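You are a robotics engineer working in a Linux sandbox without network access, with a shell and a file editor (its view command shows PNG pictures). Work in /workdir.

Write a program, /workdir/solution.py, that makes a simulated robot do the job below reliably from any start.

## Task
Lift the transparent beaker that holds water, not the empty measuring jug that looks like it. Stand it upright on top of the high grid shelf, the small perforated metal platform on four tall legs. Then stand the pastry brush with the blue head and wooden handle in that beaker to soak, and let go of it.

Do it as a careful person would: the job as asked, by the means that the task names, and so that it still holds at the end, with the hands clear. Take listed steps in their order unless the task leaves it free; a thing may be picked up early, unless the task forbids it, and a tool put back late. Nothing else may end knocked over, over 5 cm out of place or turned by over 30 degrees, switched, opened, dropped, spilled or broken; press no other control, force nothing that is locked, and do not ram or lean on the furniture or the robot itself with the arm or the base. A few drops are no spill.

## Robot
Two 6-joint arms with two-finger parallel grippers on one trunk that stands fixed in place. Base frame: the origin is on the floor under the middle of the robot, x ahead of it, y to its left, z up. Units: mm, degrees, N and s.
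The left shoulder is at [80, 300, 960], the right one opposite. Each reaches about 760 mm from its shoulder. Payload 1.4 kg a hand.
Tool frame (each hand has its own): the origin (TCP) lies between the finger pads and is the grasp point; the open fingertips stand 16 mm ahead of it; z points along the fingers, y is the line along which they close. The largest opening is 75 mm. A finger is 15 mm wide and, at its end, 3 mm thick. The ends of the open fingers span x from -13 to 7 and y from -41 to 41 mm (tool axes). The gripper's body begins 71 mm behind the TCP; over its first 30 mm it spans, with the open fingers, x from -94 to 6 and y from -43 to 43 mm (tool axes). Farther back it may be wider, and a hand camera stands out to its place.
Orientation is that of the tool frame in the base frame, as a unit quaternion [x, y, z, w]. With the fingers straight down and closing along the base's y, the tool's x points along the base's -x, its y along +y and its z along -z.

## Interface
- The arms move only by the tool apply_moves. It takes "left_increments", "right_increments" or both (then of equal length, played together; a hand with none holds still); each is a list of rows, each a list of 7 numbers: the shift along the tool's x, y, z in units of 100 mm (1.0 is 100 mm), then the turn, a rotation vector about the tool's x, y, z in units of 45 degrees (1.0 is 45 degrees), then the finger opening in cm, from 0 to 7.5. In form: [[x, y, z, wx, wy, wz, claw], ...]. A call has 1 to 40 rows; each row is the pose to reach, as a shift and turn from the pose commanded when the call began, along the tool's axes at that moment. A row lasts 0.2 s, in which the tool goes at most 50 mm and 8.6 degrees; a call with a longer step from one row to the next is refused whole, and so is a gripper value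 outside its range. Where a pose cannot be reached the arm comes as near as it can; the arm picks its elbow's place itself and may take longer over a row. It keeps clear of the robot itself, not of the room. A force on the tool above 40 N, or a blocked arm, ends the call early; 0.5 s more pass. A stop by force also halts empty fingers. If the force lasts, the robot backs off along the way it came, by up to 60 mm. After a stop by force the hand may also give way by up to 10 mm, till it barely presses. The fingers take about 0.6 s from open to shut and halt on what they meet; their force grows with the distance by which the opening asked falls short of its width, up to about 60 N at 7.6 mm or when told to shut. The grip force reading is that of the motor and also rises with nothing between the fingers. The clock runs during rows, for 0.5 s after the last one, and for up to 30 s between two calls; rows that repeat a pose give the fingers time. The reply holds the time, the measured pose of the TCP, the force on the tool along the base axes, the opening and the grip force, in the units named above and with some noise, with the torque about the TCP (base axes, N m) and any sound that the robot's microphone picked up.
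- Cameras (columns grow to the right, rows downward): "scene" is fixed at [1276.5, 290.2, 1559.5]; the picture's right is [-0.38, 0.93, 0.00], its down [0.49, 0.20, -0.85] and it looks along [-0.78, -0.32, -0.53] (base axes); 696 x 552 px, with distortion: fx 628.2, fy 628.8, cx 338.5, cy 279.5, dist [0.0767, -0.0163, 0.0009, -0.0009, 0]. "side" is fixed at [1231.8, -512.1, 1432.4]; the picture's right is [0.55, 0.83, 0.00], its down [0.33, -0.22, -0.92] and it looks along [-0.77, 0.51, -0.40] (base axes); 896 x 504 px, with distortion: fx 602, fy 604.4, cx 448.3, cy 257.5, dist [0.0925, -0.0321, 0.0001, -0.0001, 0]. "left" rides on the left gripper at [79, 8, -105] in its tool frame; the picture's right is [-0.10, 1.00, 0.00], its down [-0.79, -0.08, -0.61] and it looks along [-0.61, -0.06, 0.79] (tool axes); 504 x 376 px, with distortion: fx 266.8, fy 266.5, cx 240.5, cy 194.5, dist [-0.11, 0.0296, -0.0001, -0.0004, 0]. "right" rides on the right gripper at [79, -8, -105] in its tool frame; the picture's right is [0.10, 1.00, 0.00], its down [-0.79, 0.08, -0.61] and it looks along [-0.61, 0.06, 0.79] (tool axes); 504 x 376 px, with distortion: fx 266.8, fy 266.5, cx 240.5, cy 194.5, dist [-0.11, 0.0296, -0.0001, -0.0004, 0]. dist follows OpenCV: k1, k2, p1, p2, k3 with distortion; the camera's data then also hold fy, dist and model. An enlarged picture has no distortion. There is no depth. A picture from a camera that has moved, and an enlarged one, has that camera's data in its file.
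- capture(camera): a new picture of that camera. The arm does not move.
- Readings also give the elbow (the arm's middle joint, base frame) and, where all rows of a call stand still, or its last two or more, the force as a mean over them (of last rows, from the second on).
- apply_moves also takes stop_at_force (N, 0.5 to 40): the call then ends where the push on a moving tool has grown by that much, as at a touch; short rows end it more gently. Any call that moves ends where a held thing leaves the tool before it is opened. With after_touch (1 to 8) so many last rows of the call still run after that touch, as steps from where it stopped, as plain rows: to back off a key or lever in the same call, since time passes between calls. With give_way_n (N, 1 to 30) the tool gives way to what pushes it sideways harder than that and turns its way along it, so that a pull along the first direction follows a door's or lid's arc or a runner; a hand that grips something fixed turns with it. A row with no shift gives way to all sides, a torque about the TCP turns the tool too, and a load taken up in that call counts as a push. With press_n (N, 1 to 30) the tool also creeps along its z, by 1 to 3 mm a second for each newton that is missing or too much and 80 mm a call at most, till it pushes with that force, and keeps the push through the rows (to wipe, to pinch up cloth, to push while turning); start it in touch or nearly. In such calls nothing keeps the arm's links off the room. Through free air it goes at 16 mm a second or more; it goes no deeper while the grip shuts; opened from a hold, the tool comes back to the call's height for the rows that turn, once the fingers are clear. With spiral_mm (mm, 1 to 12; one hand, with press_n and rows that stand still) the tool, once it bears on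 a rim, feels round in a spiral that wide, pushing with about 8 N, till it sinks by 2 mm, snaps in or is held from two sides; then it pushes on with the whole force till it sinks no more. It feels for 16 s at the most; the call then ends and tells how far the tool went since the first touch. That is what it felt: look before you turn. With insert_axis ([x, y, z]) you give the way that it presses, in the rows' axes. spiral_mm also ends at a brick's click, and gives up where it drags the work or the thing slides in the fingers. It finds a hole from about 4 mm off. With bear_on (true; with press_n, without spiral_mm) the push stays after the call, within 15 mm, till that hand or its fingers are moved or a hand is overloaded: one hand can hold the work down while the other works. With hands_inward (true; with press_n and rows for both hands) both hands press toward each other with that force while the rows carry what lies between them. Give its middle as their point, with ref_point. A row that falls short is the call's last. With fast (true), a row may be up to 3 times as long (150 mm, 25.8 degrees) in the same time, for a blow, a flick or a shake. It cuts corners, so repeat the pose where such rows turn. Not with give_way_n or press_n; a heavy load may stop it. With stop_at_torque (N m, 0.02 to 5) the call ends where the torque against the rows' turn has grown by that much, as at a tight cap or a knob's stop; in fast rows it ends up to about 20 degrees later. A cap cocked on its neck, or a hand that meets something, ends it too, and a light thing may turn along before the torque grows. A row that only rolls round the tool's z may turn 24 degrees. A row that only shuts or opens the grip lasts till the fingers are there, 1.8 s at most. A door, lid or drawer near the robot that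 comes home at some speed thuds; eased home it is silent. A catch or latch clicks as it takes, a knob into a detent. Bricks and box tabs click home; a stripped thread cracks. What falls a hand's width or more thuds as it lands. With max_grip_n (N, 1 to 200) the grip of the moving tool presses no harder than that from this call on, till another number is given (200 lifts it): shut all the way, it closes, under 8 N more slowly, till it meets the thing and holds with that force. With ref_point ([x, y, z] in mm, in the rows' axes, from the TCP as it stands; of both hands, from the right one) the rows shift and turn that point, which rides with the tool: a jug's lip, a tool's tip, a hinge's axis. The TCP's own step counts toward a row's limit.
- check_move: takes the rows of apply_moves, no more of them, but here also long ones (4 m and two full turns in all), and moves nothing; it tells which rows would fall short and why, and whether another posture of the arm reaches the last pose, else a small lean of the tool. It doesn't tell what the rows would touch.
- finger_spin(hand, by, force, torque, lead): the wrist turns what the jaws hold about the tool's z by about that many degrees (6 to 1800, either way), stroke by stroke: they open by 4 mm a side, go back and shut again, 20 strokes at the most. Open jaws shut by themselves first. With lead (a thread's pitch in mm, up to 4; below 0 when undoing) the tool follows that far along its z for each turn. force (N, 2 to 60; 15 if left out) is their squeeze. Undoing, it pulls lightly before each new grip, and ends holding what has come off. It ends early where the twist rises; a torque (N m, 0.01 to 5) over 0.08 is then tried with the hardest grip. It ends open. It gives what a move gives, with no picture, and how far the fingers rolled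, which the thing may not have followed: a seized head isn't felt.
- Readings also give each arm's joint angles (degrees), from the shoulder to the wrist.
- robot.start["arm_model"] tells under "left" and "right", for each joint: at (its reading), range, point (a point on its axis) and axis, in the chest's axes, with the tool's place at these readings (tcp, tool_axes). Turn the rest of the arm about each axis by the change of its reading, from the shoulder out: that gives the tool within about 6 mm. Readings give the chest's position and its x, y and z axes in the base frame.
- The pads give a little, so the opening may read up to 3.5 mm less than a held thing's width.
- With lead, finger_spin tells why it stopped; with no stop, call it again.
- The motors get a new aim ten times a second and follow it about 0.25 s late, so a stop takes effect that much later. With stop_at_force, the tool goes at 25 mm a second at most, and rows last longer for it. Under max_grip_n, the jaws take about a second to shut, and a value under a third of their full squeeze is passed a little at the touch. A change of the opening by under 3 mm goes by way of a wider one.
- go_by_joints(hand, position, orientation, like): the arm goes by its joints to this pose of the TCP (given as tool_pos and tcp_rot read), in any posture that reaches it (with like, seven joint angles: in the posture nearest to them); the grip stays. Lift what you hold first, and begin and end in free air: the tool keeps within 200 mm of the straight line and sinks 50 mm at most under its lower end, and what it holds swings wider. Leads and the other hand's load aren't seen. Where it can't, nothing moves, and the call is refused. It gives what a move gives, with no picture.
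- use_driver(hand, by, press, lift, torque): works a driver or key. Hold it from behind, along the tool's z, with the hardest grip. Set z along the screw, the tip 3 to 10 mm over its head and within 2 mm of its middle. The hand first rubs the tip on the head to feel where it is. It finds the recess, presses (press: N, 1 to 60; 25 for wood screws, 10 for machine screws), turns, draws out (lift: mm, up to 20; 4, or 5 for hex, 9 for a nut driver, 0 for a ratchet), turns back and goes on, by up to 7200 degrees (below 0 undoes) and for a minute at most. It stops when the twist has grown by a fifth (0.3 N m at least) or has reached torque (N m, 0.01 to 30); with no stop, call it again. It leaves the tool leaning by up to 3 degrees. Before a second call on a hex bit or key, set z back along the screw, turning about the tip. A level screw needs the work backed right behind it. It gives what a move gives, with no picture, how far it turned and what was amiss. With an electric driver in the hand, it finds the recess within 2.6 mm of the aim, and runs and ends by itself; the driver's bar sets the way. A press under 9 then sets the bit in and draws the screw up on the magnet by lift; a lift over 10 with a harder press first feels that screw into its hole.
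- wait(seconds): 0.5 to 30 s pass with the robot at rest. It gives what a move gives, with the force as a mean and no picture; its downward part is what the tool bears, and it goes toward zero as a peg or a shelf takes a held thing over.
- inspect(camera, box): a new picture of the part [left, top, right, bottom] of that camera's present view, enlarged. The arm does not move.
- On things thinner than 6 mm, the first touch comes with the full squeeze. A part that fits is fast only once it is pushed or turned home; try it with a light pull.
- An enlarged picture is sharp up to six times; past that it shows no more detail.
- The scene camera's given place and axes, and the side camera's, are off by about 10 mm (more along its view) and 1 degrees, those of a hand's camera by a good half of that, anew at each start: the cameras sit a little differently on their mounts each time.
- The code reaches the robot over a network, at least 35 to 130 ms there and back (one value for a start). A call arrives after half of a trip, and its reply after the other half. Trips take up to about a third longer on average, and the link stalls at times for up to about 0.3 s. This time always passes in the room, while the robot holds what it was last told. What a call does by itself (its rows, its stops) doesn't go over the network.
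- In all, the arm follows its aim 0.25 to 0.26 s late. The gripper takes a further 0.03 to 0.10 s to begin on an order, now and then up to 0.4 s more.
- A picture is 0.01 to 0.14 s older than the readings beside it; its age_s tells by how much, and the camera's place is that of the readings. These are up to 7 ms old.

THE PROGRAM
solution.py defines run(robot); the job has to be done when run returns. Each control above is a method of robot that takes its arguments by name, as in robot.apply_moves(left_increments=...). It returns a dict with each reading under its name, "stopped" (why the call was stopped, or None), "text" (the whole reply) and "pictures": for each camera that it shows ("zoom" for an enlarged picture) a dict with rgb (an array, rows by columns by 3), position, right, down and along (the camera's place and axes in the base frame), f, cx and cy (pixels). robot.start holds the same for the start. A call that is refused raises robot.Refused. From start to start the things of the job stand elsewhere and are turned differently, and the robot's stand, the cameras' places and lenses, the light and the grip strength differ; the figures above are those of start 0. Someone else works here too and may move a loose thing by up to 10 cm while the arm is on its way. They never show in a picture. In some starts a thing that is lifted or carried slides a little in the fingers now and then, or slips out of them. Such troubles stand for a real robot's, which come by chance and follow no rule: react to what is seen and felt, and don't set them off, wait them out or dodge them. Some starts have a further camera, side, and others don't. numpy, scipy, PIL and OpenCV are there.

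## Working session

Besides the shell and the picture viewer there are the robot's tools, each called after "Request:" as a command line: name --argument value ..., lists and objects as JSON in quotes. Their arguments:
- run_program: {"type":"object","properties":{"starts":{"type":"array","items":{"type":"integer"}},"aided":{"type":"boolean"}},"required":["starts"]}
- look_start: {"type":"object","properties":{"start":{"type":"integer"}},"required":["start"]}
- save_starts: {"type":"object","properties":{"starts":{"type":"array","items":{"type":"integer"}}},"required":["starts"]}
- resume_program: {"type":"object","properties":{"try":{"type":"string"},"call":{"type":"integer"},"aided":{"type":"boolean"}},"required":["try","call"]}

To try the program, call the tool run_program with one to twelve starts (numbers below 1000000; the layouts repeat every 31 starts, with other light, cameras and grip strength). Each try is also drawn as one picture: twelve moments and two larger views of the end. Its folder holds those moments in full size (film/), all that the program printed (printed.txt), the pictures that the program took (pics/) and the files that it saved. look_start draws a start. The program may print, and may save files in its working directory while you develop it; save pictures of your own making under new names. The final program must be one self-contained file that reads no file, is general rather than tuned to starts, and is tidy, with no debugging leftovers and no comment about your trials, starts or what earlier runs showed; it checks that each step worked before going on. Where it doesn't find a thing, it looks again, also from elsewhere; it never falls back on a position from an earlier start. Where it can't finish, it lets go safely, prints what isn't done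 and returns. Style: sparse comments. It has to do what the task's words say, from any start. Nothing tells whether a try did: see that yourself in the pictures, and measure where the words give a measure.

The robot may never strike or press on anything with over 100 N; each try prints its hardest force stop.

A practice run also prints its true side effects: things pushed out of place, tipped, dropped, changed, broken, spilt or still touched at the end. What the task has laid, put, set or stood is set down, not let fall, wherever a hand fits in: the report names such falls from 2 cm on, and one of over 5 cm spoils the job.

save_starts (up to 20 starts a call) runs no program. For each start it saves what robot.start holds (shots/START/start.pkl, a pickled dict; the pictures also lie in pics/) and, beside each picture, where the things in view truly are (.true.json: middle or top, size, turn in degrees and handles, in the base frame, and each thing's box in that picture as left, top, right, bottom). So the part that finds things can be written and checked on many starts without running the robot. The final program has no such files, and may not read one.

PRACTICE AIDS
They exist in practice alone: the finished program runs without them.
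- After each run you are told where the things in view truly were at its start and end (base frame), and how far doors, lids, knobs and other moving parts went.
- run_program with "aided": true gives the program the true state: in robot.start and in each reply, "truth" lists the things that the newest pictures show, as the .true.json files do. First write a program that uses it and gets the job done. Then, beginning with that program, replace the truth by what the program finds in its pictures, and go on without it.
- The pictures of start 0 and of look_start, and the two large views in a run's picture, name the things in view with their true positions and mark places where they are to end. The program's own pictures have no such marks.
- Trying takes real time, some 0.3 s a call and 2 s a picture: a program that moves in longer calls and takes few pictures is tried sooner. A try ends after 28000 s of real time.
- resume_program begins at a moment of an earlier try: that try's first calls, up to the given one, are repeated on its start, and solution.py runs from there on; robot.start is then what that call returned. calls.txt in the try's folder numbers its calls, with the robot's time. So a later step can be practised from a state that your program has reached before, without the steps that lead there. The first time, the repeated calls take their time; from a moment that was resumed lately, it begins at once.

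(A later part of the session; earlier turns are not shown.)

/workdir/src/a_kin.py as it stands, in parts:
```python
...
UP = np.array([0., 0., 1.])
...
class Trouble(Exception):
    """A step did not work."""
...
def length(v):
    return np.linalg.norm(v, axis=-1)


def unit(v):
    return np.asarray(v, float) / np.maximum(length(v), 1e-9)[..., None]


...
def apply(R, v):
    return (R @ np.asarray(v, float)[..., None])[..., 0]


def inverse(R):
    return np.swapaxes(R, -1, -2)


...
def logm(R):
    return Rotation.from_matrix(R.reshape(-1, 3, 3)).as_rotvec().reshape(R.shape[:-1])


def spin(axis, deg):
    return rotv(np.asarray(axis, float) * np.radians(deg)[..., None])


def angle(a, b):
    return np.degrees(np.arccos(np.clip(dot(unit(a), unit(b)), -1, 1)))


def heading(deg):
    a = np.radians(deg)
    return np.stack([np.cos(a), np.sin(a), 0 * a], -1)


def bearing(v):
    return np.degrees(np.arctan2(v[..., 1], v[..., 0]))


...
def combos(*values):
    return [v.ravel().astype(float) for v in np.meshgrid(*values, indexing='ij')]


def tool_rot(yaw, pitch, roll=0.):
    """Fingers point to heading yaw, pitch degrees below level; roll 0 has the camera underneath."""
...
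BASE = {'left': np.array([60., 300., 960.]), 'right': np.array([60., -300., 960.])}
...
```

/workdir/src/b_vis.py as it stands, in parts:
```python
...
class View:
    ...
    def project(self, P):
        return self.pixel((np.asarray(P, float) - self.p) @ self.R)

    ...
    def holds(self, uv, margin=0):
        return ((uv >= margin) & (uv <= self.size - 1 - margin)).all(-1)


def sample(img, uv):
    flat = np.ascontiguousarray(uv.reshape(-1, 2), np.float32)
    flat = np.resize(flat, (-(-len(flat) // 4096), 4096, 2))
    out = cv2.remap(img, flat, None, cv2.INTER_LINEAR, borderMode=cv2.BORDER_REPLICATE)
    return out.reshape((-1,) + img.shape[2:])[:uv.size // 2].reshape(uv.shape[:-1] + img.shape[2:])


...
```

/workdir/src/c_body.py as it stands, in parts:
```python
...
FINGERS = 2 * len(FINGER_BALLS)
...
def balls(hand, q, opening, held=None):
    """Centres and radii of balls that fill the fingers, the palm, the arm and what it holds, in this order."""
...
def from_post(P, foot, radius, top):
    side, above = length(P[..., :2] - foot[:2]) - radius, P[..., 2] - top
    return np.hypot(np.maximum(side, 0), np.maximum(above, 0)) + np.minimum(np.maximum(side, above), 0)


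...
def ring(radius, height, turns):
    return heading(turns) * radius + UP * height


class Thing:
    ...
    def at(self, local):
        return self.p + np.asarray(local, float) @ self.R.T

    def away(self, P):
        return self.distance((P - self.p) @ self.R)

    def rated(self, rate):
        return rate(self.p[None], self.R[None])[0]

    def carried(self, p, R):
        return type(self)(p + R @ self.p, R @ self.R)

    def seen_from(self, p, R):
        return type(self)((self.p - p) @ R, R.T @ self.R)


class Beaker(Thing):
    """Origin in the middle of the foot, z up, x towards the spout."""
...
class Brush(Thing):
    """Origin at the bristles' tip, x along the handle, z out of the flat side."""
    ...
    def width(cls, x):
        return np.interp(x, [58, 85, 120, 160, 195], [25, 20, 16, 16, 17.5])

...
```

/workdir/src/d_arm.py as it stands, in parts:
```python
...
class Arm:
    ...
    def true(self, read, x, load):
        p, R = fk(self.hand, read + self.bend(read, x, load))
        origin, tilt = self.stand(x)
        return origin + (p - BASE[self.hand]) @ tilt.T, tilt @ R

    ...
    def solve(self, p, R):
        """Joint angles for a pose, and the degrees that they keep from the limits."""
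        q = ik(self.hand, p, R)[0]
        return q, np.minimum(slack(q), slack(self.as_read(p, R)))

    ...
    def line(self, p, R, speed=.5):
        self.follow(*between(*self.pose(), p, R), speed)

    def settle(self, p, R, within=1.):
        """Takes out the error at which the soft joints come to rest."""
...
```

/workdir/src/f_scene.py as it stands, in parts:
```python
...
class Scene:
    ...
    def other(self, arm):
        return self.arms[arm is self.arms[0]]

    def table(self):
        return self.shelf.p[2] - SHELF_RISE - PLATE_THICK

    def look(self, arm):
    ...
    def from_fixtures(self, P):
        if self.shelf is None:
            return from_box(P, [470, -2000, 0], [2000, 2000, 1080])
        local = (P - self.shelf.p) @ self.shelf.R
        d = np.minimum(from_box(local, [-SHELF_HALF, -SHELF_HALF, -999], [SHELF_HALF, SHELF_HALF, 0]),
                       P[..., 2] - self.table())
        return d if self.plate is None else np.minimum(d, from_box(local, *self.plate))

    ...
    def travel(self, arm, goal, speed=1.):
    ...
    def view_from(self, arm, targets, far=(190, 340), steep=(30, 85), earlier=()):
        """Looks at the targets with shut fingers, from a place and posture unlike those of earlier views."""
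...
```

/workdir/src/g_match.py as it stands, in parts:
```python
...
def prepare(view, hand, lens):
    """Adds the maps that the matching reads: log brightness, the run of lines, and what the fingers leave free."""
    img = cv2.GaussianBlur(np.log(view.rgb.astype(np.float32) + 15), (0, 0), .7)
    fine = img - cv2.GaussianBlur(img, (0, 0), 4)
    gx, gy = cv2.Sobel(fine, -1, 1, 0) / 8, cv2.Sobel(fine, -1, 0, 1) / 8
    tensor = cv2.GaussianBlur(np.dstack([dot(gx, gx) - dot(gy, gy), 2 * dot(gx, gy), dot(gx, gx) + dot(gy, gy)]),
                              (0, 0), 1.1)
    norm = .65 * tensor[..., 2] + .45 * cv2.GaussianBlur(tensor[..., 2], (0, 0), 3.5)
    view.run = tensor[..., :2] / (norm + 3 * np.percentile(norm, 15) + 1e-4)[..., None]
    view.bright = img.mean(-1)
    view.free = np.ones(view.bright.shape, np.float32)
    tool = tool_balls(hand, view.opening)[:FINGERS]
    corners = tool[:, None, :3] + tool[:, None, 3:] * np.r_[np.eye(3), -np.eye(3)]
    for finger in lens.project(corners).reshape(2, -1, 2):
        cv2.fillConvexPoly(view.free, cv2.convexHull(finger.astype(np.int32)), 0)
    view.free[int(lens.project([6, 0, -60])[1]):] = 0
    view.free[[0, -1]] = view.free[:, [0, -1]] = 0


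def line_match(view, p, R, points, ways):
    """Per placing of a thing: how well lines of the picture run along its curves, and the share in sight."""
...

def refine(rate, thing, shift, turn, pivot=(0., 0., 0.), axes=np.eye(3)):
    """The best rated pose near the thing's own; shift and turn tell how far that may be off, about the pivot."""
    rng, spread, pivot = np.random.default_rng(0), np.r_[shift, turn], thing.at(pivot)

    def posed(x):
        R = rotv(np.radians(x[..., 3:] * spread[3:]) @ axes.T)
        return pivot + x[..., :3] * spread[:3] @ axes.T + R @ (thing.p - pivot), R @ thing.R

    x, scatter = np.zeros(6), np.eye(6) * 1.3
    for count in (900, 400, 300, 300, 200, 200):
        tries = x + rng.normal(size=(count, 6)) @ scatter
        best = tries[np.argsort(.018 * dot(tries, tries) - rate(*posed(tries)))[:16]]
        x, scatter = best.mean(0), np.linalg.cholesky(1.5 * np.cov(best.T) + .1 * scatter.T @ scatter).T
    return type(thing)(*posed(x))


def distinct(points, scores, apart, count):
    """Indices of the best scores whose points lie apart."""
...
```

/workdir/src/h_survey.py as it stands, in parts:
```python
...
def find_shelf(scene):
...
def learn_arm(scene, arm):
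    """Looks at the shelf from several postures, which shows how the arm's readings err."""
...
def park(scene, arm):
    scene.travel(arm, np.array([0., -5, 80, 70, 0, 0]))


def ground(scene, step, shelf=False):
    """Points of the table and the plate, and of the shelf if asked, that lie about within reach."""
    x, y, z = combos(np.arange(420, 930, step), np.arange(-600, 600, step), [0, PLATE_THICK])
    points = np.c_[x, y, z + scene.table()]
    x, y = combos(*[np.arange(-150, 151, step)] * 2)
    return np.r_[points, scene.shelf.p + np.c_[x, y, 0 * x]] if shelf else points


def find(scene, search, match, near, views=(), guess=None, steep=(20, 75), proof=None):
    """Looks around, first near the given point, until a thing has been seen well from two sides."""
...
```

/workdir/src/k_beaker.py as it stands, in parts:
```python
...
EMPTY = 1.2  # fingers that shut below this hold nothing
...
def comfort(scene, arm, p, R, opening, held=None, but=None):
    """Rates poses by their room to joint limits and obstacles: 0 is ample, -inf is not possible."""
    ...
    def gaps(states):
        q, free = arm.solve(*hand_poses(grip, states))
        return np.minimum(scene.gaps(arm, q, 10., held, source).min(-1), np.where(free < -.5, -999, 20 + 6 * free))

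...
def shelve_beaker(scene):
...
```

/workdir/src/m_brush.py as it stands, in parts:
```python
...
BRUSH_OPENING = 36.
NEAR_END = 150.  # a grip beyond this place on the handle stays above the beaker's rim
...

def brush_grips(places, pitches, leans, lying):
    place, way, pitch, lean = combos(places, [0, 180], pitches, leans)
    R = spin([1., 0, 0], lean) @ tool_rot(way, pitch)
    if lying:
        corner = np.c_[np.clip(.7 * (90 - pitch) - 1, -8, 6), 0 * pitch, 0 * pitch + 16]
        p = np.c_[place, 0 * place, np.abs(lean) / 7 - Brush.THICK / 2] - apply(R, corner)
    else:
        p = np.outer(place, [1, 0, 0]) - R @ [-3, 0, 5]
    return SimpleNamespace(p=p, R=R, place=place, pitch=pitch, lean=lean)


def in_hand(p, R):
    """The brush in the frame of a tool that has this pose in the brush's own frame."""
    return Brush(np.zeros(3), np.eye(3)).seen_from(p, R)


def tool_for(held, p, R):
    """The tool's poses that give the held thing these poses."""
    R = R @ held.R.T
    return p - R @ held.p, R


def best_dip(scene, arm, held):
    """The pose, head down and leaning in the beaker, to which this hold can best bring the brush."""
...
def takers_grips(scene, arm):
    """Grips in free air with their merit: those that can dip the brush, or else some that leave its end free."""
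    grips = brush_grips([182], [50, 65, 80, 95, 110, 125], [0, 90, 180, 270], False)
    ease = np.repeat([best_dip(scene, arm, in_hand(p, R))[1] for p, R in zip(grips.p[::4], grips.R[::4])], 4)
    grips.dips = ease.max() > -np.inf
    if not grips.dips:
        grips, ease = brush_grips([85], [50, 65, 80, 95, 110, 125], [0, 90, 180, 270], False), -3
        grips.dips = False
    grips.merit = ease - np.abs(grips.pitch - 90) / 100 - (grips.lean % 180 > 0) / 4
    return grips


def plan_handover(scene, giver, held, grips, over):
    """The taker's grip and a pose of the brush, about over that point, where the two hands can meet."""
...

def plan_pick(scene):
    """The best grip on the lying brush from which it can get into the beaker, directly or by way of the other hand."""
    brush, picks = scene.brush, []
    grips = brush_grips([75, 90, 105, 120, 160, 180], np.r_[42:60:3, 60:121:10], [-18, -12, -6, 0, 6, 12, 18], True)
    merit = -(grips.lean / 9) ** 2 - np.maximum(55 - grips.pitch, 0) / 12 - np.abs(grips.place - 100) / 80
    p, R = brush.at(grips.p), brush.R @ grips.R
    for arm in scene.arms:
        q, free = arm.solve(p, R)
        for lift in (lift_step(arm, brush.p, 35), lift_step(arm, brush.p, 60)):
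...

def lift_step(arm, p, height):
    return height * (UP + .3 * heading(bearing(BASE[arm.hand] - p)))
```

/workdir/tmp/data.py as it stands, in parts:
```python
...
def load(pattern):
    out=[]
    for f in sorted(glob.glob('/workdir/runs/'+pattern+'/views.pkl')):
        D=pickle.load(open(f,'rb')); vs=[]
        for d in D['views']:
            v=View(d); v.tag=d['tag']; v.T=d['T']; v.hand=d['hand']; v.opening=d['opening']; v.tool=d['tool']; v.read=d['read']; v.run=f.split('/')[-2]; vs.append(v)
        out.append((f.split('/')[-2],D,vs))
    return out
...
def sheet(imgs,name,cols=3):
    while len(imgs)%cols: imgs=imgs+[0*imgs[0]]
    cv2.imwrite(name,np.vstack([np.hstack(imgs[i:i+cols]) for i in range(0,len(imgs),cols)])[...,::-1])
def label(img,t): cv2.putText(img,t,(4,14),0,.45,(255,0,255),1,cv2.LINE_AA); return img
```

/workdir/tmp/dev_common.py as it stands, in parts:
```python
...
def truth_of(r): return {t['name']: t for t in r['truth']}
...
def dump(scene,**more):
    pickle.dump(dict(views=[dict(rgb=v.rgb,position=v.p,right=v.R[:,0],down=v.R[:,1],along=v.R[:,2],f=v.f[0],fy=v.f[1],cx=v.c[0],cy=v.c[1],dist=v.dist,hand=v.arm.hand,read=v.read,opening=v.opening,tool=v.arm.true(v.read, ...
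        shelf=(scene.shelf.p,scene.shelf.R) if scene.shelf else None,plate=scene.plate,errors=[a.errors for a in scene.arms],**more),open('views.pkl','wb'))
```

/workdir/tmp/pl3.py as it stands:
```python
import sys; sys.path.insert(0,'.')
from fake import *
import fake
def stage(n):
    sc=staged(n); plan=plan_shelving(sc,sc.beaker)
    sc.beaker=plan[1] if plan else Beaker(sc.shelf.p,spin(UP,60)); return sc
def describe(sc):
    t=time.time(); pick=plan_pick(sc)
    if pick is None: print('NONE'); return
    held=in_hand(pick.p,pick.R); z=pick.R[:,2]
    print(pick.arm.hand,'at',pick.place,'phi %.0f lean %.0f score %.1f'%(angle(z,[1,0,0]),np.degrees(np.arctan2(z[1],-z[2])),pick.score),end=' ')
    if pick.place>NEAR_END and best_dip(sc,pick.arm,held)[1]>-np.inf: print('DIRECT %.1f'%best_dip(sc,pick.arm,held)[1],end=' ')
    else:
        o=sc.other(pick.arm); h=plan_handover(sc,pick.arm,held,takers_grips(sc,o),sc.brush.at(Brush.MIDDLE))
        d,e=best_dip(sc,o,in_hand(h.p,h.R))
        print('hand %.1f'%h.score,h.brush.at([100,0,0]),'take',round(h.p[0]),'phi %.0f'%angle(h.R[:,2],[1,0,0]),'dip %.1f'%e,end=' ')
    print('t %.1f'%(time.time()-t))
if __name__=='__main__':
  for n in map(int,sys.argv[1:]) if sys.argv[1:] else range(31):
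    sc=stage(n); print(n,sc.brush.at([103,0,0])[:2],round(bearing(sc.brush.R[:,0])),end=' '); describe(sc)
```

```bash
cd /workdir && cat > tmp/b1.py <<'EOF'
from data import *
R=load('01[568]_*')
def prep(v):
    lens=copy.copy(v); p,Rt=v.tool; lens.p,lens.R=(v.p-p)@Rt,Rt.T@v.R; prepare(v,v.hand,lens); v.lens=lens
def brush_truth(T,off):
    r=T['pastry brush']; e=heading(r['yaw'])
    return Brush(np.array(r['centre'])+103*e-.5*UP+off,spin(UP,r['yaw']+180))
S=[]
for n,D,V in R:
    for v in V:
        prep(v)
        b=brush_truth(v.T or D['T'],D['off'])
        uv=v.project(b.at(b.MARKS))
        if sample(v.free,uv).mean()>.95 and v.holds(uv,5).all(): S.append((v,b))
def draw_brush(img,v,b,s=1,col=(0,255,0),o=(0,0)):
    P=np.array([[x,y*(17.5 if x<=58 else Brush.width(x)/2),z] for x in (0,20,40,58,70,85,100,120,140,160,180,195,206) for y in (-1,1) for z in (5.5 if x<=58 else 4.5,)])
    for u in v.project(b.at(P)): cv2.circle(img,tuple(np.round((u-o+.5)*s-.5).astype(int)),1,col,-1)
def crop(v,b,size=160,s=3,draw=True):
    c=v.project(b.at([103,0,0])); o=np.clip(np.round(c-size/2),0,v.size-size).astype(int)
    im=cv2.resize(v.rgb[o[1]:o[1]+size,o[0]:o[0]+size],None,fx=s,fy=s,interpolation=cv2.INTER_CUBIC)
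    if draw: draw_brush(im,v,b,s,o=o)
    return label(im,'%s %s %.0f'%(v.run,v.hand,length(v.p-b.at([103,0,0]))))
if __name__=='__main__':
    print(len(S)); S.sort(key=lambda e:length(e[0].p-e[1].at([103,0,0])))
    print([round(length(e[0].p-e[1].at([103,0,0]))) for e in S])
    sheet([crop(v,b,200,2,draw=k%2) for k,(v,b) in enumerate(S[:36:3])],'tmp/m.png',4)
EOF
python tmp/b1.py
```

```text
29
[291, 503, 504, 516, 518, 530, 531, 533, 600, 602, 605, 610, 610, 611, 616, 618, 627, 627, 633, 636, 637, 642, 652, 657, 676, 687, 705, 708, 717]
```

View /workdir/tmp/m.png

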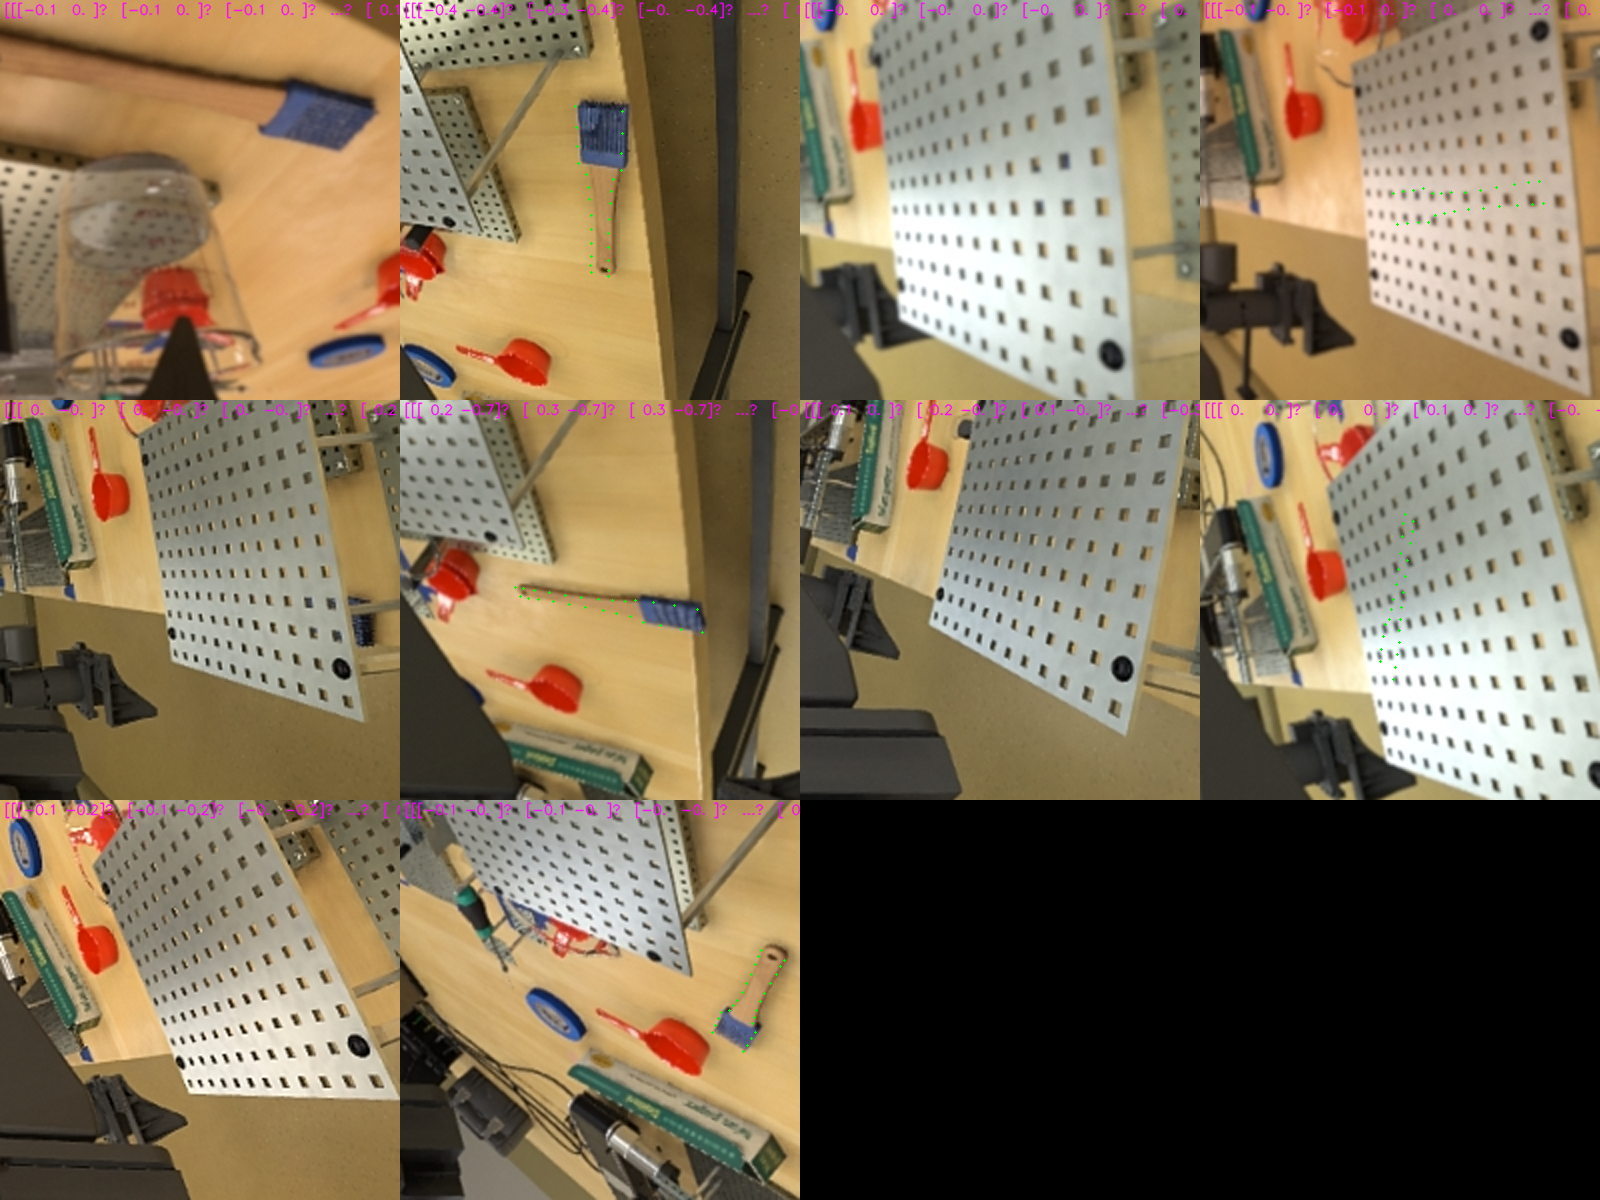

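```bash
cd /workdir && python - <<'EOF'
import json,glob
for t in json.load(open('shots/0/pics/000_scene.true.json'))['things']: print(t)
EOF
grep -h -i "brush" runs/018_start2/*.txt runs/016_start2/*.txt runs/014_start20/*.txt | cut -c1-260 | head -12; ls runs/018_start2
```

```text
{'name': 'transparent beaker', 'centre': [770.0, -71.0, 928.0], 'size': [169.0, 113.0, 110.0], 'yaw': -4.0, 'tilt': 0, 'foot_top_z': [873.0, 983.0], 'handles': [[697.0, -65.0, 941.0]], 'box': [160, 377, 255, 509]}
{'name': 'high grid shelf', 'top': [631.0, -252.0, 1041.0], 'size': [152.0, 152.0], 'yaw': 0.0}
{'name': 'pastry brush', 'centre': [568.0, -30.0, 866.0], 'size': [206.0, 36.0, 11.0], 'yaw': -98.0, 'tilt': 0, 'foot_top_z': [860.0, 871.0], 'handles': [[573.0, 8.0, 865.0]], 'box': [249, 365, 366, 422]}
{'name': 'measuring cup', 'centre': [757.0, 296.0, 877.0], 'size': [151.0, 83.0, 35.0], 'yaw': 0.0, 'tilt': 0, 'foot_top_z': [860.0, 895.0], 'box': [463, 500, 534, 563]}
{'name': 'wax paper box lid', 'centre': [772.0, 520.0, 919.0], 'handles': [[779.0, 499.0, 906.0]], 'moves': 'turns', 'axis': [-0.95, -0.32, 0.0], 'pivot': [760.0, 556.0, 913.0], 'now': 18.6, 'shut_open': [0.0, 130.0], 'box': [636, 490, 702, 567]}
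{'name': 'wax paper box', 'centre': [769.0, 532.0, 886.0], 'size': [322.0, 52.0, 52.0], 'yaw': 18.0, 'tilt': 0, 'foot_top_z': [860.0, 912.0], 'box': [631, 514, 657, 566]}
{'name': 'wax paper roll', 'centre': [768.0, 534.0, 883.0], 'size': [302.0, 38.0, 38.0], 'yaw': 18.0, 'tilt': 7, 'foot_top_z': [862.0, 904.0]}
calls.txt
film
film.png
pics
printed.txt
solution.py
views.pkl
```

```bash
cd /workdir && cp src/m_brush.py tmp/m_brush_v1.py && python - <<'EOF'
s=open('src/m_brush.py').read()
a=s.index('def brush_grips'); b=s.index('def in_hand')
s=s[:a]+'''def brush_grips(places, pitches, leans, twists=(0,), lying=False):
    """Grips in the brush's frame; one with a twist turns the lying brush into line as the fingers shut."""
    place, way, pitch, lean, twist = combos(places, [0, 180], pitches, leans, twists)
    R, spot = spin([1., 0, 0], lean) @ tool_rot(way, pitch), np.outer(place, [1, 0, 0])
    if lying:
        corner = np.c_[np.clip(.7 * (90 - pitch) - 1, -8, 6), 0 * pitch, 0 * pitch + 16]
        p = spot + np.outer(np.abs(lean) / 7 - Brush.THICK / 2, UP) - apply(R, corner)
    else:
        p = spot - R @ [-3, 0, 5]
    turn = spin(UP, twist)
    return SimpleNamespace(p=p, R=R, at=spot + apply(turn, p - spot), turned=turn @ R, place=place, pitch=pitch,
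                           lean=lean, twist=twist, opening=BRUSH_OPENING + 4 + .6 * np.abs(twist))


'''+s[b:]
s=s.replace("[0, 90, 180, 270], False)","[0, 90, 180, 270])")
a=s.index('def plan_pick')
s=s[:a]+'''def lift_step(arm, p, height):
    return height * (UP + .3 * heading(bearing(BASE[arm.hand] - p)))


def ranked_picks(scene):
    """The grips that can be taken on the lying brush, the best first."""
    brush, picks = scene.brush, []
    for twist in (0, -15, 15, -30, 30, -45, 45):
        grips = brush_grips([75, 90, 105, 120, 160, 180], np.r_[42:60:3, 60:121:10], np.arange(-18, 19, 6), [twist], True)
        merit = -(grips.lean / 9) ** 2 - (twist / 18) ** 2 - np.maximum(55 - grips.pitch, 0) / 12
        merit -= np.abs(grips.place - 100) / 80
        p, R, opening = brush.at(grips.at), brush.R @ grips.turned, grips.opening[0]
        spot = np.outer(grips.place, [1, 0, 0])[:, None]
        swept = brush.at(spot + (Brush.BALLS[:, :3] - spot) @ spin(UP, twist).T)
        has_room = (scene.from_fixtures(swept).min(1) > 3) | (twist == 0)
        for arm in scene.arms:
            q, free = arm.solve(p, R)
            free = np.min([free] + [arm.solve(p + lift_step(arm, brush.p, up), R)[1] + 2 for up in (35, 60)], 0)
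            ok = np.flatnonzero((free > 0) & has_room)
            P, radii = balls(arm.hand, q[ok], opening)
            gap = np.minimum(scene.gaps(arm, q[ok], opening, None, brush, True), brush.away(P) - radii + 3)
            palm = gap[:, FINGERS:].min(1)
            score = merit[ok] + np.minimum(palm - 14, 0) / 8 + np.minimum(free[ok] - 10, 0) / 10
            fits = (palm > 4) & (gap[:, :FINGERS].min(1) > -8)
            picks += [SimpleNamespace(arm=arm, score=points, **{name: value[k] for name, value in vars(grips).items()})
                      for k, points in zip(ok[fits], score[fits])]
    return sorted(picks, key=lambda pick: -pick.score)


def plan_pick(scene):
    """The best grip from which the brush can get into the beaker, directly or by way of the other hand."""
    picks, takes = ranked_picks(scene), {arm: takers_grips(scene, arm) for arm in scene.arms}
    ends = [pick for pick in picks if pick.place > NEAR_END and takes[pick.arm].dips][:60]
    direct = [(pick.score + best_dip(scene, pick.arm, in_hand(pick.p, pick.R))[1], pick) for pick in ends]
    score, best = max([(-np.inf, None)] + direct, key=lambda entry: entry[0])
    for dips in (True, False) if score < -3.5 else ():
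        useful = [pick for pick in picks if takes[scene.other(pick.arm)].dips == dips == (pick.place < NEAR_END)]
        for pick in useful[:8]:
            grips, over = takes[scene.other(pick.arm)], scene.brush.at(Brush.MIDDLE)
            if pick.score - 2 > score and plan_handover(scene, pick.arm, in_hand(pick.p, pick.R), grips, over):
                return pick
    return best
'''
open('src/m_brush.py','w').write(s)
s=open('tmp/pl3.py').read()
s=s.replace("'phi %.0f lean %.0f score %.1f'%(angle(z,[1,0,0]),np.degrees(np.arctan2(z[1],-z[2])),pick.score),end=' ')","'phi %.0f lean %.0f twist %.0f score %.1f cup %.0f'%(angle(z,[1,0,0]),pick.lean,pick.twist,pick.score,cups(sc,pick)),end=' ')")
s=s.replace("def describe","""def cups(sc,pick):
    q=pick.arm.solve(sc.brush.at(pick.at),sc.brush.R@pick.turned)[0]; P,r=balls(pick.arm.hand,q,pick.opening)
    return min((from_post(P,sc.shelf.p+[x,y,0],42,895)-r).min() for x,y in ((195,362),(126,548),(180,548)))
def describe""")
open('tmp/pl3.py','w').write(s)
EOF
timeout 570 python tmp/pl3.py
```

```text
0 [568. -30.] 82 left at 120.0 phi 129 lean -6 twist 15 score -1.7 cup 189 hand -0.3 [ 574.7  -14.6 1011.8] take 179 phi 95 dip -0.0 t 1.2
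1 [518.  99.] 101 left at 105.0 phi 123 lean 0 twist 0 score -0.1 cup 156 hand -0.2 [ 539.5   82.6 1018.1] take 179 phi 95 dip -0.0 t 1.3
2 [620. 103.] 76 left at 90.0 phi 132 lean -12 twist 15 score -3.2 cup 93 hand -0.4 [ 594.3   64.3 1026. ] take 181 phi 110 dip -0.0 t 0.7
3 [553. 108.] 99 left at 160.0 phi 100 lean -6 twist -15 score -1.9 cup 142 DIRECT -0.0 t 0.8
4 [576. 167.] -77 left at 105.0 phi 57 lean 0 twist 0 score -0.1 cup 149 hand -0.5 [ 578.9  157.1 1025.8] take 179 phi 95 dip -0.0 t 1.0
5 [547. 101.] -97 left at 105.0 phi 57 lean 6 twist 0 score -0.5 cup 96 hand -0.5 [ 548.5  131.5 1039.5] take 178 phi 80 dip -0.1 t 1.4
6 [590.  22.] 104 left at 120.0 phi 126 lean -6 twist 0 score -0.8 cup 184 hand -0.7 [ 505.1  -16.7 1011. ] take 179 phi 95 dip -0.0 t 1.3
7 [554.  94.] 84 left at 160.0 phi 100 lean -6 twist 0 score -1.5 cup 133 DIRECT -0.0 t 0.8
8 [592.  96.] 94 left at 120.0 phi 126 lean -6 twist 0 score -0.8 cup 136 hand -0.4 [ 591.5  125.6 1000.2] take 179 phi 95 dip -0.0 t 0.7
9 [601. 216.] -41 left at 105.0 phi 57 lean 0 twist 0 score -0.1 cup 99 hand -0.6 [ 551.1  259.8 1020.3] take 179 phi 95 dip -0.0 t 1.3
10 [523. -32.] -77 left at 105.0 phi 57 lean 0 twist 0 score -0.1 cup 195 hand -0.5 [ 541.4  -10.6 1016.9] take 179 phi 95 dip -0.0 t 1.9
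11 [591. 183.] 9 left at 105.0 phi 57 lean 0 twist 0 score -0.1 cup 115 hand -0.5 [ 545.7  165.5 1035.5] take 179 phi 95 dip -0.0 t 1.4
12 [617. 230.] -105 left at 160.0 phi 110 lean 6 twist -15 score -2.5 cup 107 DIRECT -0.3 t 0.8
13 [579. 176.] 101 left at 160.0 phi 100 lean 0 twist 0 score -1.7 cup 76 DIRECT -0.3 t 0.9
14 [588. -45.] -93 left at 75.0 phi 48 lean 6 twist 15 score -2.0 cup 175 hand -0.5 [ 549.6  -13.9 1076.8] take 181 phi 110 dip -0.0 t 1.6
15 [527.  50.] -82 left at 105.0 phi 57 lean 0 twist 0 score -0.1 cup 178 hand -0.5 [ 521.    70.4 1032.2] take 178 phi 80 dip -0.1 t 1.8
16 [520.  28.] 90 left at 105.0 phi 123 lean 0 twist 0 score -0.1 cup 160 hand -0.4 [ 533.4   49.7 1011.8] take 179 phi 95 dip -0.0 t 1.6
17 [523. 141.] -86 left at 180.0 phi 70 lean 6 twist 0 score -1.4 cup 185 DIRECT -0.8 t 0.9
18 [598.  31.] -84 left at 90.0 phi 48 lean 6 twist 0 score -1.2 cup 165 hand -0.5 [ 600.1   64.8 1039.5] take 178 phi 80 dip -0.1 t 1.1
19 [565.  90.] 166 left at 105.0 phi 123 lean 0 twist 0 score -0.1 cup 140 hand -0.3 [ 595.7   77.9 1071.7] take 179 phi 95 dip -0.0 t 1.1
20 [585. 101.] -147 left at 105.0 phi 126 lean 0 twist 0 score -0.1 cup 122 hand -0.3 [ 602.8  140.2 1018.9] take 178 phi 80 dip -0.1 t 1.1
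21 [516.  57.] -92 right at 160.0 phi 110 lean 6 twist 15 score -2.5 cup 207 DIRECT -0.0 t 0.9
22 [580.  77.] -102 left at 105.0 phi 54 lean 6 twist 15 score -1.3 cup 163 hand -0.4 [ 592.   111.8 1035.5] take 179 phi 95 dip -0.0 t 1.3
23 [628.  95.] 6 left at 90.0 phi 54 lean 0 twist 0 score -0.2 cup 152 hand -0.4 [ 602.8   97.5 1035.5] take 179 phi 95 dip -0.0 t 0.9
24 [595.  32.] -89 left at 75.0 phi 60 lean 6 twist 0 score -1.7 cup 100 hand -1.1 [ 639.2  134.3 1114.3] take 182 phi 125 dip -0.0 t 1.6
25 [519.  39.] 95 left at 105.0 phi 123 lean 0 twist 0 score -0.1 cup 187 hand -0.6 [ 527.5   49.3 1101.7] take 181 phi 110 dip -0.0 t 1.5
26 [535.  12.] 108 left at 105.0 phi 123 lean 0 twist 0 score -0.1 cup 189 hand -0.6 [ 538.4  -53.9 1056.2] take 182 phi 125 dip -0.0 t 1.4
27 [526. -14.] -107 left at 105.0 phi 60 lean 6 twist 0 score -0.6 cup 130 hand -1.1 [ 487.1  105.  1076.2] take 178 phi 80 dip -0.1 t 1.8
28 [567. 183.] 77 left at 160.0 phi 90 lean -12 twist 0 score -2.5 cup 119 DIRECT -0.1 t 0.8
29 [582. 187.] -104 left at 160.0 phi 90 lean 12 twist 0 score -2.5 cup 143 DIRECT -0.3 t 0.9
30 [520.  46.] -82 left at 105.0 phi 57 lean 0 twist 0 score -0.1 cup 186 hand -0.4 [ 520.2   71.4 1032.2] take 178 phi 80 dip -0.1 t 1.7
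```

```bash
cd /workdir && cat > tmp/pl4.py <<'EOF'
import sys; sys.path.insert(0,'tmp')
from pl3 import *
rng=np.random.default_rng(int(sys.argv[1]))
for n in range(int(sys.argv[1]),31,2):
    sc=stage(n); b0=sc.brush; done=0
    for k in range(60):
        c=b0.at([103,0,0])+rng.uniform(60,100)*heading(rng.uniform(0,360)); Rr=spin(UP,rng.uniform(-20,20))@b0.R
        b=Brush(c-103*Rr[:,0],Rr); P=b.at(b.BALLS[:,:3])
        if sc.from_fixtures(P).min()<5 or c[0]<sc.shelf.p[0]-110 or min(from_post(P,sc.shelf.p+[x,y,0],42,895).min() for x,y in ((195,362),(126,548),(180,548)))<15: continue
        sc.brush=b; print(n,c[:2].round(),round(bearing(b.R[:,0])),end=' '); describe(sc); done+=1
        if done==4: break
EOF
(timeout 570 python tmp/pl4.py 0 > tmp/o0.txt 2>&1 & timeout 570 python tmp/pl4.py 1 > tmp/o1.txt 2>&1; wait); cat tmp/o0.txt tmp/o1.txt | wc -l; cat tmp/o0.txt tmp/o1.txt | grep -E "NONE|score -[3-9]|cup -?[0-3]?[0-9] |Error|dip -inf"
```

```text
124
2 [670.  54.] 58 left at 105.0 phi 45 lean -18 twist -30 score -7.8 cup 109 hand -0.6 [ 645.4   72.2 1054.8] take 178 phi 80 dip -0.1 t 1.0
2 [663. 162.] 74 left at 105.0 phi 48 lean -12 twist -30 score -5.2 cup 97 hand -0.4 [ 673.2  137.2 1041.1] take 179 phi 95 dip -0.0 t 0.8
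6 [546. -25.] 121 right at 160.0 phi 120 lean -12 twist 15 score -3.2 cup 267 DIRECT -0.0 t 1.0
10 [587. -73.] -95 left at 75.0 phi 45 lean 6 twist 15 score -3.2 cup 139 hand -0.7 [ 573.3  -59.9 1120.4] take 181 phi 110 dip -0.0 t 1.4
14 [ 556. -105.] -105 left at 120.0 phi 45 lean 12 twist 15 score -4.4 cup 223 hand -0.6 [ 546.8  -84.7 1088.5] take 179 phi 95 dip -0.0 t 1.4
16 [598. -18.] 75 left at 105.0 phi 135 lean -12 twist 15 score -3.7 cup 117 hand -0.7 [545.7  31.6 992. ] take 181 phi 110 dip -0.0 t 1.2
22 [649. 123.] -106 left at 90.0 phi 132 lean 12 twist -30 score -5.3 cup 107 hand -0.3 [ 664.9  184.2 1047.7] take 179 phi 95 dip -0.0 t 0.7
11 [652. 247.] 4 left at 105.0 phi 57 lean 0 twist 0 score -0.1 cup 39 hand -0.7 [ 566.8  245.6 1020.3] take 179 phi 95 dip -0.0 t 1.2
21 [603.  22.] -111 left at 120.0 phi 45 lean 6 twist 30 score -4.3 cup 107 hand -0.7 [ 594.4  108.6 1040.9] take 179 phi 95 dip -0.1 t 1.3
27 [ 528. -113.] -113 left at 90.0 phi 45 lean 18 twist 0 score -5.9 cup 137 hand -0.7 [ 476.1  -68.6 1031.5] take 179 phi 95 dip -0.0 t 1.5
```

```bash
cd /workdir && python - <<'EOF'
s=open('src/g_match.py').read()
s=s.replace("""    view.bright = img.mean(-1)
""","""    view.bright, view.blue, view.red = img.mean(-1), img[..., 2] - img[..., 0], img[..., 0] - img[..., 1]
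""")
s=s.replace('''"""Adds the maps that the matching reads: log brightness, the run of lines, and what the fingers leave free."""''','''"""Adds the maps that the matching reads: the run of lines, log brightness and tints, and what the hand hides."""''')
s=s.replace('''def refine(''','''def brush_match(view, p, R, blur=2.):
    """Evidence for brushes so placed, from the outlines of the blue head and the reddish handle."""
    eye, (along, across, _) = apply(inverse(R), view.p - p)[:, None], np.eye(3)

    def facing(way, places, middle):
        side, place = combos([-1, 1], places)
        centres = middle + place[:, None] * way
        return centres, side[:, None] * unit(np.cross(way, centres - eye))

    def contrast(tint, edge, out):
        uv = view.project(p[:, None] + np.stack([edge + blur * out, edge - blur * out, edge - 5 * out]) @ inverse(R))
        outer, inner, core = sample(tint, uv)
        return (inner + core) / 2 - outer, core, sample(view.free, uv[0])

    half, total = np.array([Brush.HEAD, Brush.WIDE, Brush.THICK]) / 2, 0
    for way, places, weight in ((along, np.linspace(-24, 24, 6), .7), (across, np.linspace(-12, 12, 4), .6)):
        centres, out = facing(way, places, half * along)
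        step, core, seen = contrast(view.blue, centres + half * np.tanh(6 * out) * (1 - way), out)
        total += weight * ((np.minimum(np.tanh(step / .3), np.tanh((core + .05) / .1)) - .3) * seen).mean(1)
    centres, out = facing(along, np.linspace(66, 196, 16), 0)
    half = np.outer(Brush.width(centres[:, 0]), across) / 2 + 4.5 * UP
    edge = centres + half * unit(half * out)
    step, _, seen = contrast(view.red, edge, out)
    lines, _ = line_match(view, p, R, edge, along)
    return total + .8 * ((np.tanh(step / .07) - .3) * seen).mean(1) + .8 * (lines - .2 * seen.mean(1))


def refine(''')
s+='''

def search_brush(views, spots):
    """The likeliest brush that lies with its head on one of these points."""
    def rate(p, R):
        return sum(brush_match(view, p, R) for view in views)

    spots, votes = spots + Brush.THICK / 2 * UP, np.zeros(len(spots))
    for view in views:
        uv = view.project(spots[:, None] + ring(12, 0, np.arange(0, 360, 60)))
        votes += (np.clip(sample(view.blue, uv) / .2, -1, 1) * sample(view.free, uv)).mean(1).clip(0)
    R = np.tile(spin(UP, np.arange(0, 360, 3)), (24, 1, 1))
    p = np.repeat(spots[distinct(spots, votes, 9, 24)], 120, 0) - Brush.HEAD / 2 * R[..., 0]
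    found = [refine(rate, Brush(p[k], R[k]), [5, 3, 2], [0, 1.5, 2], Brush.MIDDLE, R[k])
             for k in distinct(p + 100 * R[..., 0], rate(p, R), 20, 3)]
    return max(found, key=lambda brush: brush.rated(rate))
'''
open('src/g_match.py','w').write(s)
EOF
cat > src/n_soak.py <<'EOF'


# ---------------------------------------------------------------- moving the brush

def find_brush(scene, near, guess=None):
    scene.brush, spots = None, ground(scene, 4, shelf=True)
    scene.brush = find(scene, lambda views: search_brush(views, spots), brush_match, near, (), guess, steep=(35, 85))
    if scene.brush is None:
        raise Trouble('the brush was not found')


def sight_brush(scene, view, brush, shift, turn, pivot, least=.25):
    """The brush as this view shows it, or None if it is not about where it should be."""
    def rate(p, R):
        return brush_match(view, p, R, 1.5)

    seen = refine(rate, brush, shift, turn, pivot, brush.R)
    scene.note('sightb', view, brush, seen, rate)
    return seen if seen.rated(rate) > least else None


def pick_up(scene, pick):
    arm = pick.arm

    def pose(height):
        return scene.brush.at(pick.at) + lift_step(arm, scene.brush.p, height), scene.brush.R @ pick.turned

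    def check():
        scene.brush = sight_brush(scene, scene.look(arm), scene.brush, [3, 3, 1], [0, 0, 1.5], [pick.place, 0, 0])
        if scene.brush is None:
            raise Trouble('the brush is no longer where it was seen')

    park(scene, scene.other(arm))
    arm.grip(pick.opening)
    scene.travel(arm, arm.solve(*pose(60))[0])
    above = pose(60)
    try:
        check()
        arm.line(*pose(14), .4)
        arm.settle(*pose(14), 1.5)
        check()
        p, R = pose(0)
        arm.settle(p + 12 * UP, R)
        arm.line(p - 5 * UP, R, .12)
        scene.note('down')
        arm.grip(0.)
        scene.note('shut')
        if not 5 < arm.opening < 30:
            arm.grip(pick.opening)
            raise Trouble('the fingers did not get the brush')
        arm.held, scene.brush = in_hand(pick.p, pick.R), None
    finally:
        arm.line(*above, .3)


def watch(scene, arm, earlier=(), also=np.zeros((0, 3))):
    """Lets the other hand's camera tell how the brush sits in this hand."""
    earlier = list(earlier)
    for _ in range(3):
        if arm.opening < EMPTY:
            break
        brush = arm.held.carried(*arm.pose())
        view = scene.view_from(scene.other(arm), np.r_[brush.at(brush.MARKS), also], (220, 400), (5, 70), earlier)
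        if view is None:
            break
        seen = sight_brush(scene, view, brush, [7, 4, 4], [12, 6, 5], -arm.held.p @ arm.held.R, .6)
        if seen:
            arm.held = seen.seen_from(*arm.pose())
            return view
        earlier.append(view)
    raise Trouble('the brush is not held as it should be')


def hand_over(scene, giver, over):
    taker = scene.other(giver)
    plan = plan_handover(scene, giver, giver.held, takers_grips(scene, taker), over)
    if plan is None:
        raise Trouble('the hands cannot meet')
    scene.note('handover', plan)

    def pose(back):
        brush = giver.held.carried(*giver.pose())
        return brush.at(plan.p - back * plan.R[:, 2]), brush.R @ plan.R

    def check():
        seen = sight_brush(scene, scene.look(taker), giver.held.carried(*giver.pose()), [4, 4, 4], [0, 2, 2], plan.p)
        if seen is None or giver.opening < EMPTY:
            raise Trouble('the brush is not where the hands were to meet')
        giver.held = seen.seen_from(*giver.pose())

    park(scene, taker)
    scene.travel(giver, giver.solve(*tool_for(giver.held, plan.brush.p, plan.brush.R))[0])
    taker.grip(BRUSH_OPENING)
    scene.travel(taker, taker.solve(*pose(55))[0])
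    leaver = taker
    try:
        check()
        taker.line(*pose(20), .3)
        taker.settle(*pose(20), 2.)
        check()
        taker.line(*pose(0), .2)
        taker.settle(*pose(0), 1.5)
        taker.grip(0.)
        scene.note('taken')
        if not 3 < taker.opening < 30:
            raise Trouble('the other hand did not get the brush')
        leaver, taker.held, giver.held = giver, in_hand(plan.p, plan.R), None
    finally:
        draw_back(leaver, 55)
    return taker


def draw_back(arm, far):
    arm.grip(BRUSH_OPENING)
    p, R = arm.pose()
    arm.line(p - far * R[:, 2], R, .3)


def dip(scene, arm):
    """Lowers the brush head first to the beaker's bottom and lets it lean on the rim."""
    other, rim = scene.other(arm), scene.beaker.at(ring(Beaker.RIM, Beaker.HEIGHT, np.arange(0, 360, 90)))

    def aim():
        goal, ease = best_dip(scene, arm, arm.held)
        if ease == -np.inf:
            raise Trouble('this hold cannot bring the brush into the beaker')
        p, R = tool_for(arm.held, goal.p, goal.R)
        park(scene, other)
        scene.travel(arm, arm.solve(p + 120 * UP, R)[0])
        arm.settle(p + 120 * UP, R, 2.)
        return goal

    for _ in range(3):
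        goal = aim()
        watch(scene, arm, also=rim)
        p, R = tool_for(arm.held, goal.p, goal.R)
        scene.note('aimed', goal)
        if comfort(scene, arm, p + np.outer([0, 120], UP), np.array([R, R]), arm.opening).min() > -np.inf:
            break
    else:
        raise Trouble('the brush could not be brought over the beaker')
    park(scene, other)
    arm.line(p + 120 * UP, R, .3)
    arm.settle(p + 120 * UP, R, 2.)
    arm.line(p + 30 * UP, R, .3)
    arm.settle(p + 30 * UP, R, 2.)
    arm.line(p - 2 * UP, R, .15)
    scene.note('dipped', goal)
    arm.held, scene.brush = None, goal
    draw_back(arm, 75)


def soaks(scene):
    """Whether the beaker stands on the shelf with the brush's head at its bottom."""
    views = []
    for arm in scene.arms * 2:
        view = scene.view_from(arm, np.r_[scene.beaker.at(Beaker.MARKS), scene.brush.at(Brush.MARKS)], (220, 400),
                               (10, 60), views)
        if view:
            views.append(view)
            scene.note('final', view)
        if len(views) >= 2:
            return True


def soak_brush(scene):
    near, guess = np.array([560., 60.]), None
    for _ in range(5):
        find_brush(scene, near, guess)
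        scene.note('foundb')
        near = scene.brush.at(Brush.MIDDLE)
        pick = plan_pick(scene)
        if pick is None:
            raise Trouble('the brush is out of reach')
        scene.note('pick', pick)
        try:
            pick_up(scene, pick)
            arm = pick.arm
            for _ in range(3):
                watch(scene, arm)
                if (-arm.held.p @ arm.held.R)[0] > NEAR_END - 10 and best_dip(scene, arm, arm.held)[1] > -np.inf:
                    break
                arm = hand_over(scene, arm, near)
            dip(scene, arm)
            if soaks(scene):
                return
        except Trouble as trouble:
            print(trouble)
            for arm in scene.arms:
                if arm.held and arm.opening > EMPTY:
                    raise
                arm.held = None
    raise Trouble('the brush could not be stood in the beaker')
EOF
cat > tmp/test_all.py <<'EOF'
def truths(sc):
    if 'truth' not in sc.robot.start: return False
    for cam in ('scene','side'):
        if cam in sc.robot.start['pictures']: sc.T.update(truth_of(sc.robot.capture(camera=cam)))
    return True
def brush_err(sc,b):
    r=sc.T['pastry brush']; c=np.array(r['centre'])+sc.off; e=unit(np.array(r['handles'][0])-np.array(r['centre']))
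    return 'err %s axis %.0f'%(((b.at([103,0,0])-c)@b.R).round(0),angle(e,b.R[:,0]))
def note(sc,tag,*a):
    if tag=='plan':
        grip,stand=a; print('plan',grip.arm.hand,grip.opening,grip.p,'pitch',round(np.degrees(np.arcsin(-grip.R[2,2]))),round(grip.merit,1),round(grip.score,1),stand.p,round(bearing(stand.R[:,0]))); return
    if tag=='sight':
        v,b,rate,h,s=a; v.tag='sight'; old=sc.beaker or v.arm.held.carried(*v.arm.pose()); print('    sight ev %.2f handle %.2f/%.2f'%(b.rated(rate),h,s),'moved',b.p-old.p,'tilt %.0f'%angle(b.R[:,2],UP)); return
    if tag=='pick':
        k=a[0]; print('pick',k.arm.hand,'place',k.place,'pitch',k.pitch,'lean',k.lean,'twist',k.twist,'score %.1f'%k.score); return
    if tag=='handover':
        k=a[0]; print('handover',k.p,'z',k.R[:,2],'y',k.R[:,1],'at',k.brush.at([100,0,0]),'score %.1f'%k.score); return
    aided=truths(sc) if tag in ('sightb','found','foundb','dipped','final','hover','down') else False
    if tag=='sightb':
        v,old,b,rate=a; v.tag='sightb'; v.T=dict(sc.T,old=(old.p,old.R),seen=(b.p,b.R))
        print('    #%d %s brush ev %.2f'%(len(sc.views)-1,v.arm.hand,b.rated(rate)),'moved',(b.at([103,0,0])-old.at([103,0,0]))@old.R,np.degrees(logm(old.R.T@b.R)),brush_err(sc,b) if aided else ''); return
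    print('   ',tag,end=' ')
    if tag=='final': a[0].tag='final'; a[0].T=dict(sc.T,beaker_seen=(sc.beaker.p,sc.beaker.R),old=(sc.brush.p,sc.brush.R))
    if tag=='found': print('seen',sc.beaker.at([0,0,4])-sc.off,round(bearing(sc.beaker.R[:,0])),'views',len(sc.views),end=' ')
    if tag in ('found','hover') and aided: b=sc.T['transparent beaker']; print('true',sc.T.get('beaker',{}).get('top'),b['yaw'],b['tilt'],end=' ')
    if tag=='foundb':
        print(sc.brush.at([103,0,0])-sc.off,round(bearing(sc.brush.R[:,0])),'views',len(sc.views),brush_err(sc,sc.brush) if aided else '',end=' ')
        for v in sc.views[-2:]: v.tag='foundb'; v.T=dict(sc.T,seen=(sc.brush.p,sc.brush.R))
    if tag in ('dipped','final') and aided: r=sc.T['pastry brush']; print(r['centre'],r['foot_top_z'],r['tilt'],end=' ')
    if tag=='dipped' and aided: print(brush_err(sc,a[0]),end=' ')
    if tag=='down': print([(arm.hand,round((arm.pose()[0]+arm.pose()[1]@[6,0,16])[2]-sc.table(),1)) for arm in sc.arms],end=' ')
    for arm in sc.arms:
        if arm.claw==0 and arm.opening>1: print(' open',arm.hand,arm.opening,end='')
    print(flush=True)
Scene.note=note
def run(robot):
    sc=Scene(robot); sc.T=T=truth_of(robot.start) if 'truth' in robot.start else {}
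    sc.off=np.zeros(3); T0=dict(T)
    try:
        find_shelf(sc)
        for arm in sc.arms[::-1]:
            learn_arm(sc,arm); park(sc,arm)
        if T: sc.off=sc.shelf.p-T['high grid shelf']['top']
        print('off',sc.off,len(sc.views))
        shelve_beaker(sc)
        soak_brush(sc)
        for arm in sc.arms: park(sc,arm)
        print('DONE')
    except Trouble as t: print('FAILED',t)
    finally: dump(sc,T=T0,off=sc.off)
EOF
cat > tmp/b2.py <<'EOF'
from b1 import *
np.set_printoptions(precision=2)
for v,b in S[:14]:
    rate=lambda p,R:brush_match(v,p,R)
    r=refine(rate,b,[8,8,1],[0,0,2],b.MIDDLE,b.R)
    t=time.time(); tb=b.p[2]-5.5
    x,y,z=combos(np.arange(420,930,4),np.arange(-600,600,4),[0,13]); f=search_brush([v],np.c_[x,y,z+tb])
    print(round(length(v.p-b.p)),'ev %.2f -> %.2f'%(b.rated(rate),r.rated(rate)),(r.p-b.p)@b.R,'blue',sample(v.blue,v.project(r.at([[15,0,5],[48,0,5]]))),'red',sample(v.red,v.project(r.at([[100,0,5],[100,25,-5]]))),'search %.2f off %.0f t %.1f'%(f.rated(rate),length(f.at([103,0,0])-b.at([103,0,0])),time.time()-t))
EOF
python tmp/b2.py
```

```text
Traceback (most recent call last):
  File "/workdir/tmp/b2.py", line 5, in <module>
    r=refine(rate,b,[8,8,1],[0,0,2],b.MIDDLE,b.R)
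  File "<string>", line 930, in refine
  File "/workdir/tmp/b2.py", line 4, in <lambda>
    rate=lambda p,R:brush_match(v,p,R)
                    ~~~~~~~~~~~^^^^^^^
  File "<string>", line 915, in brush_match
  File "<string>", line 833, in line_match
ValueError: operands could not be broadcast together with shapes (900,32,3) (900,3) 
```

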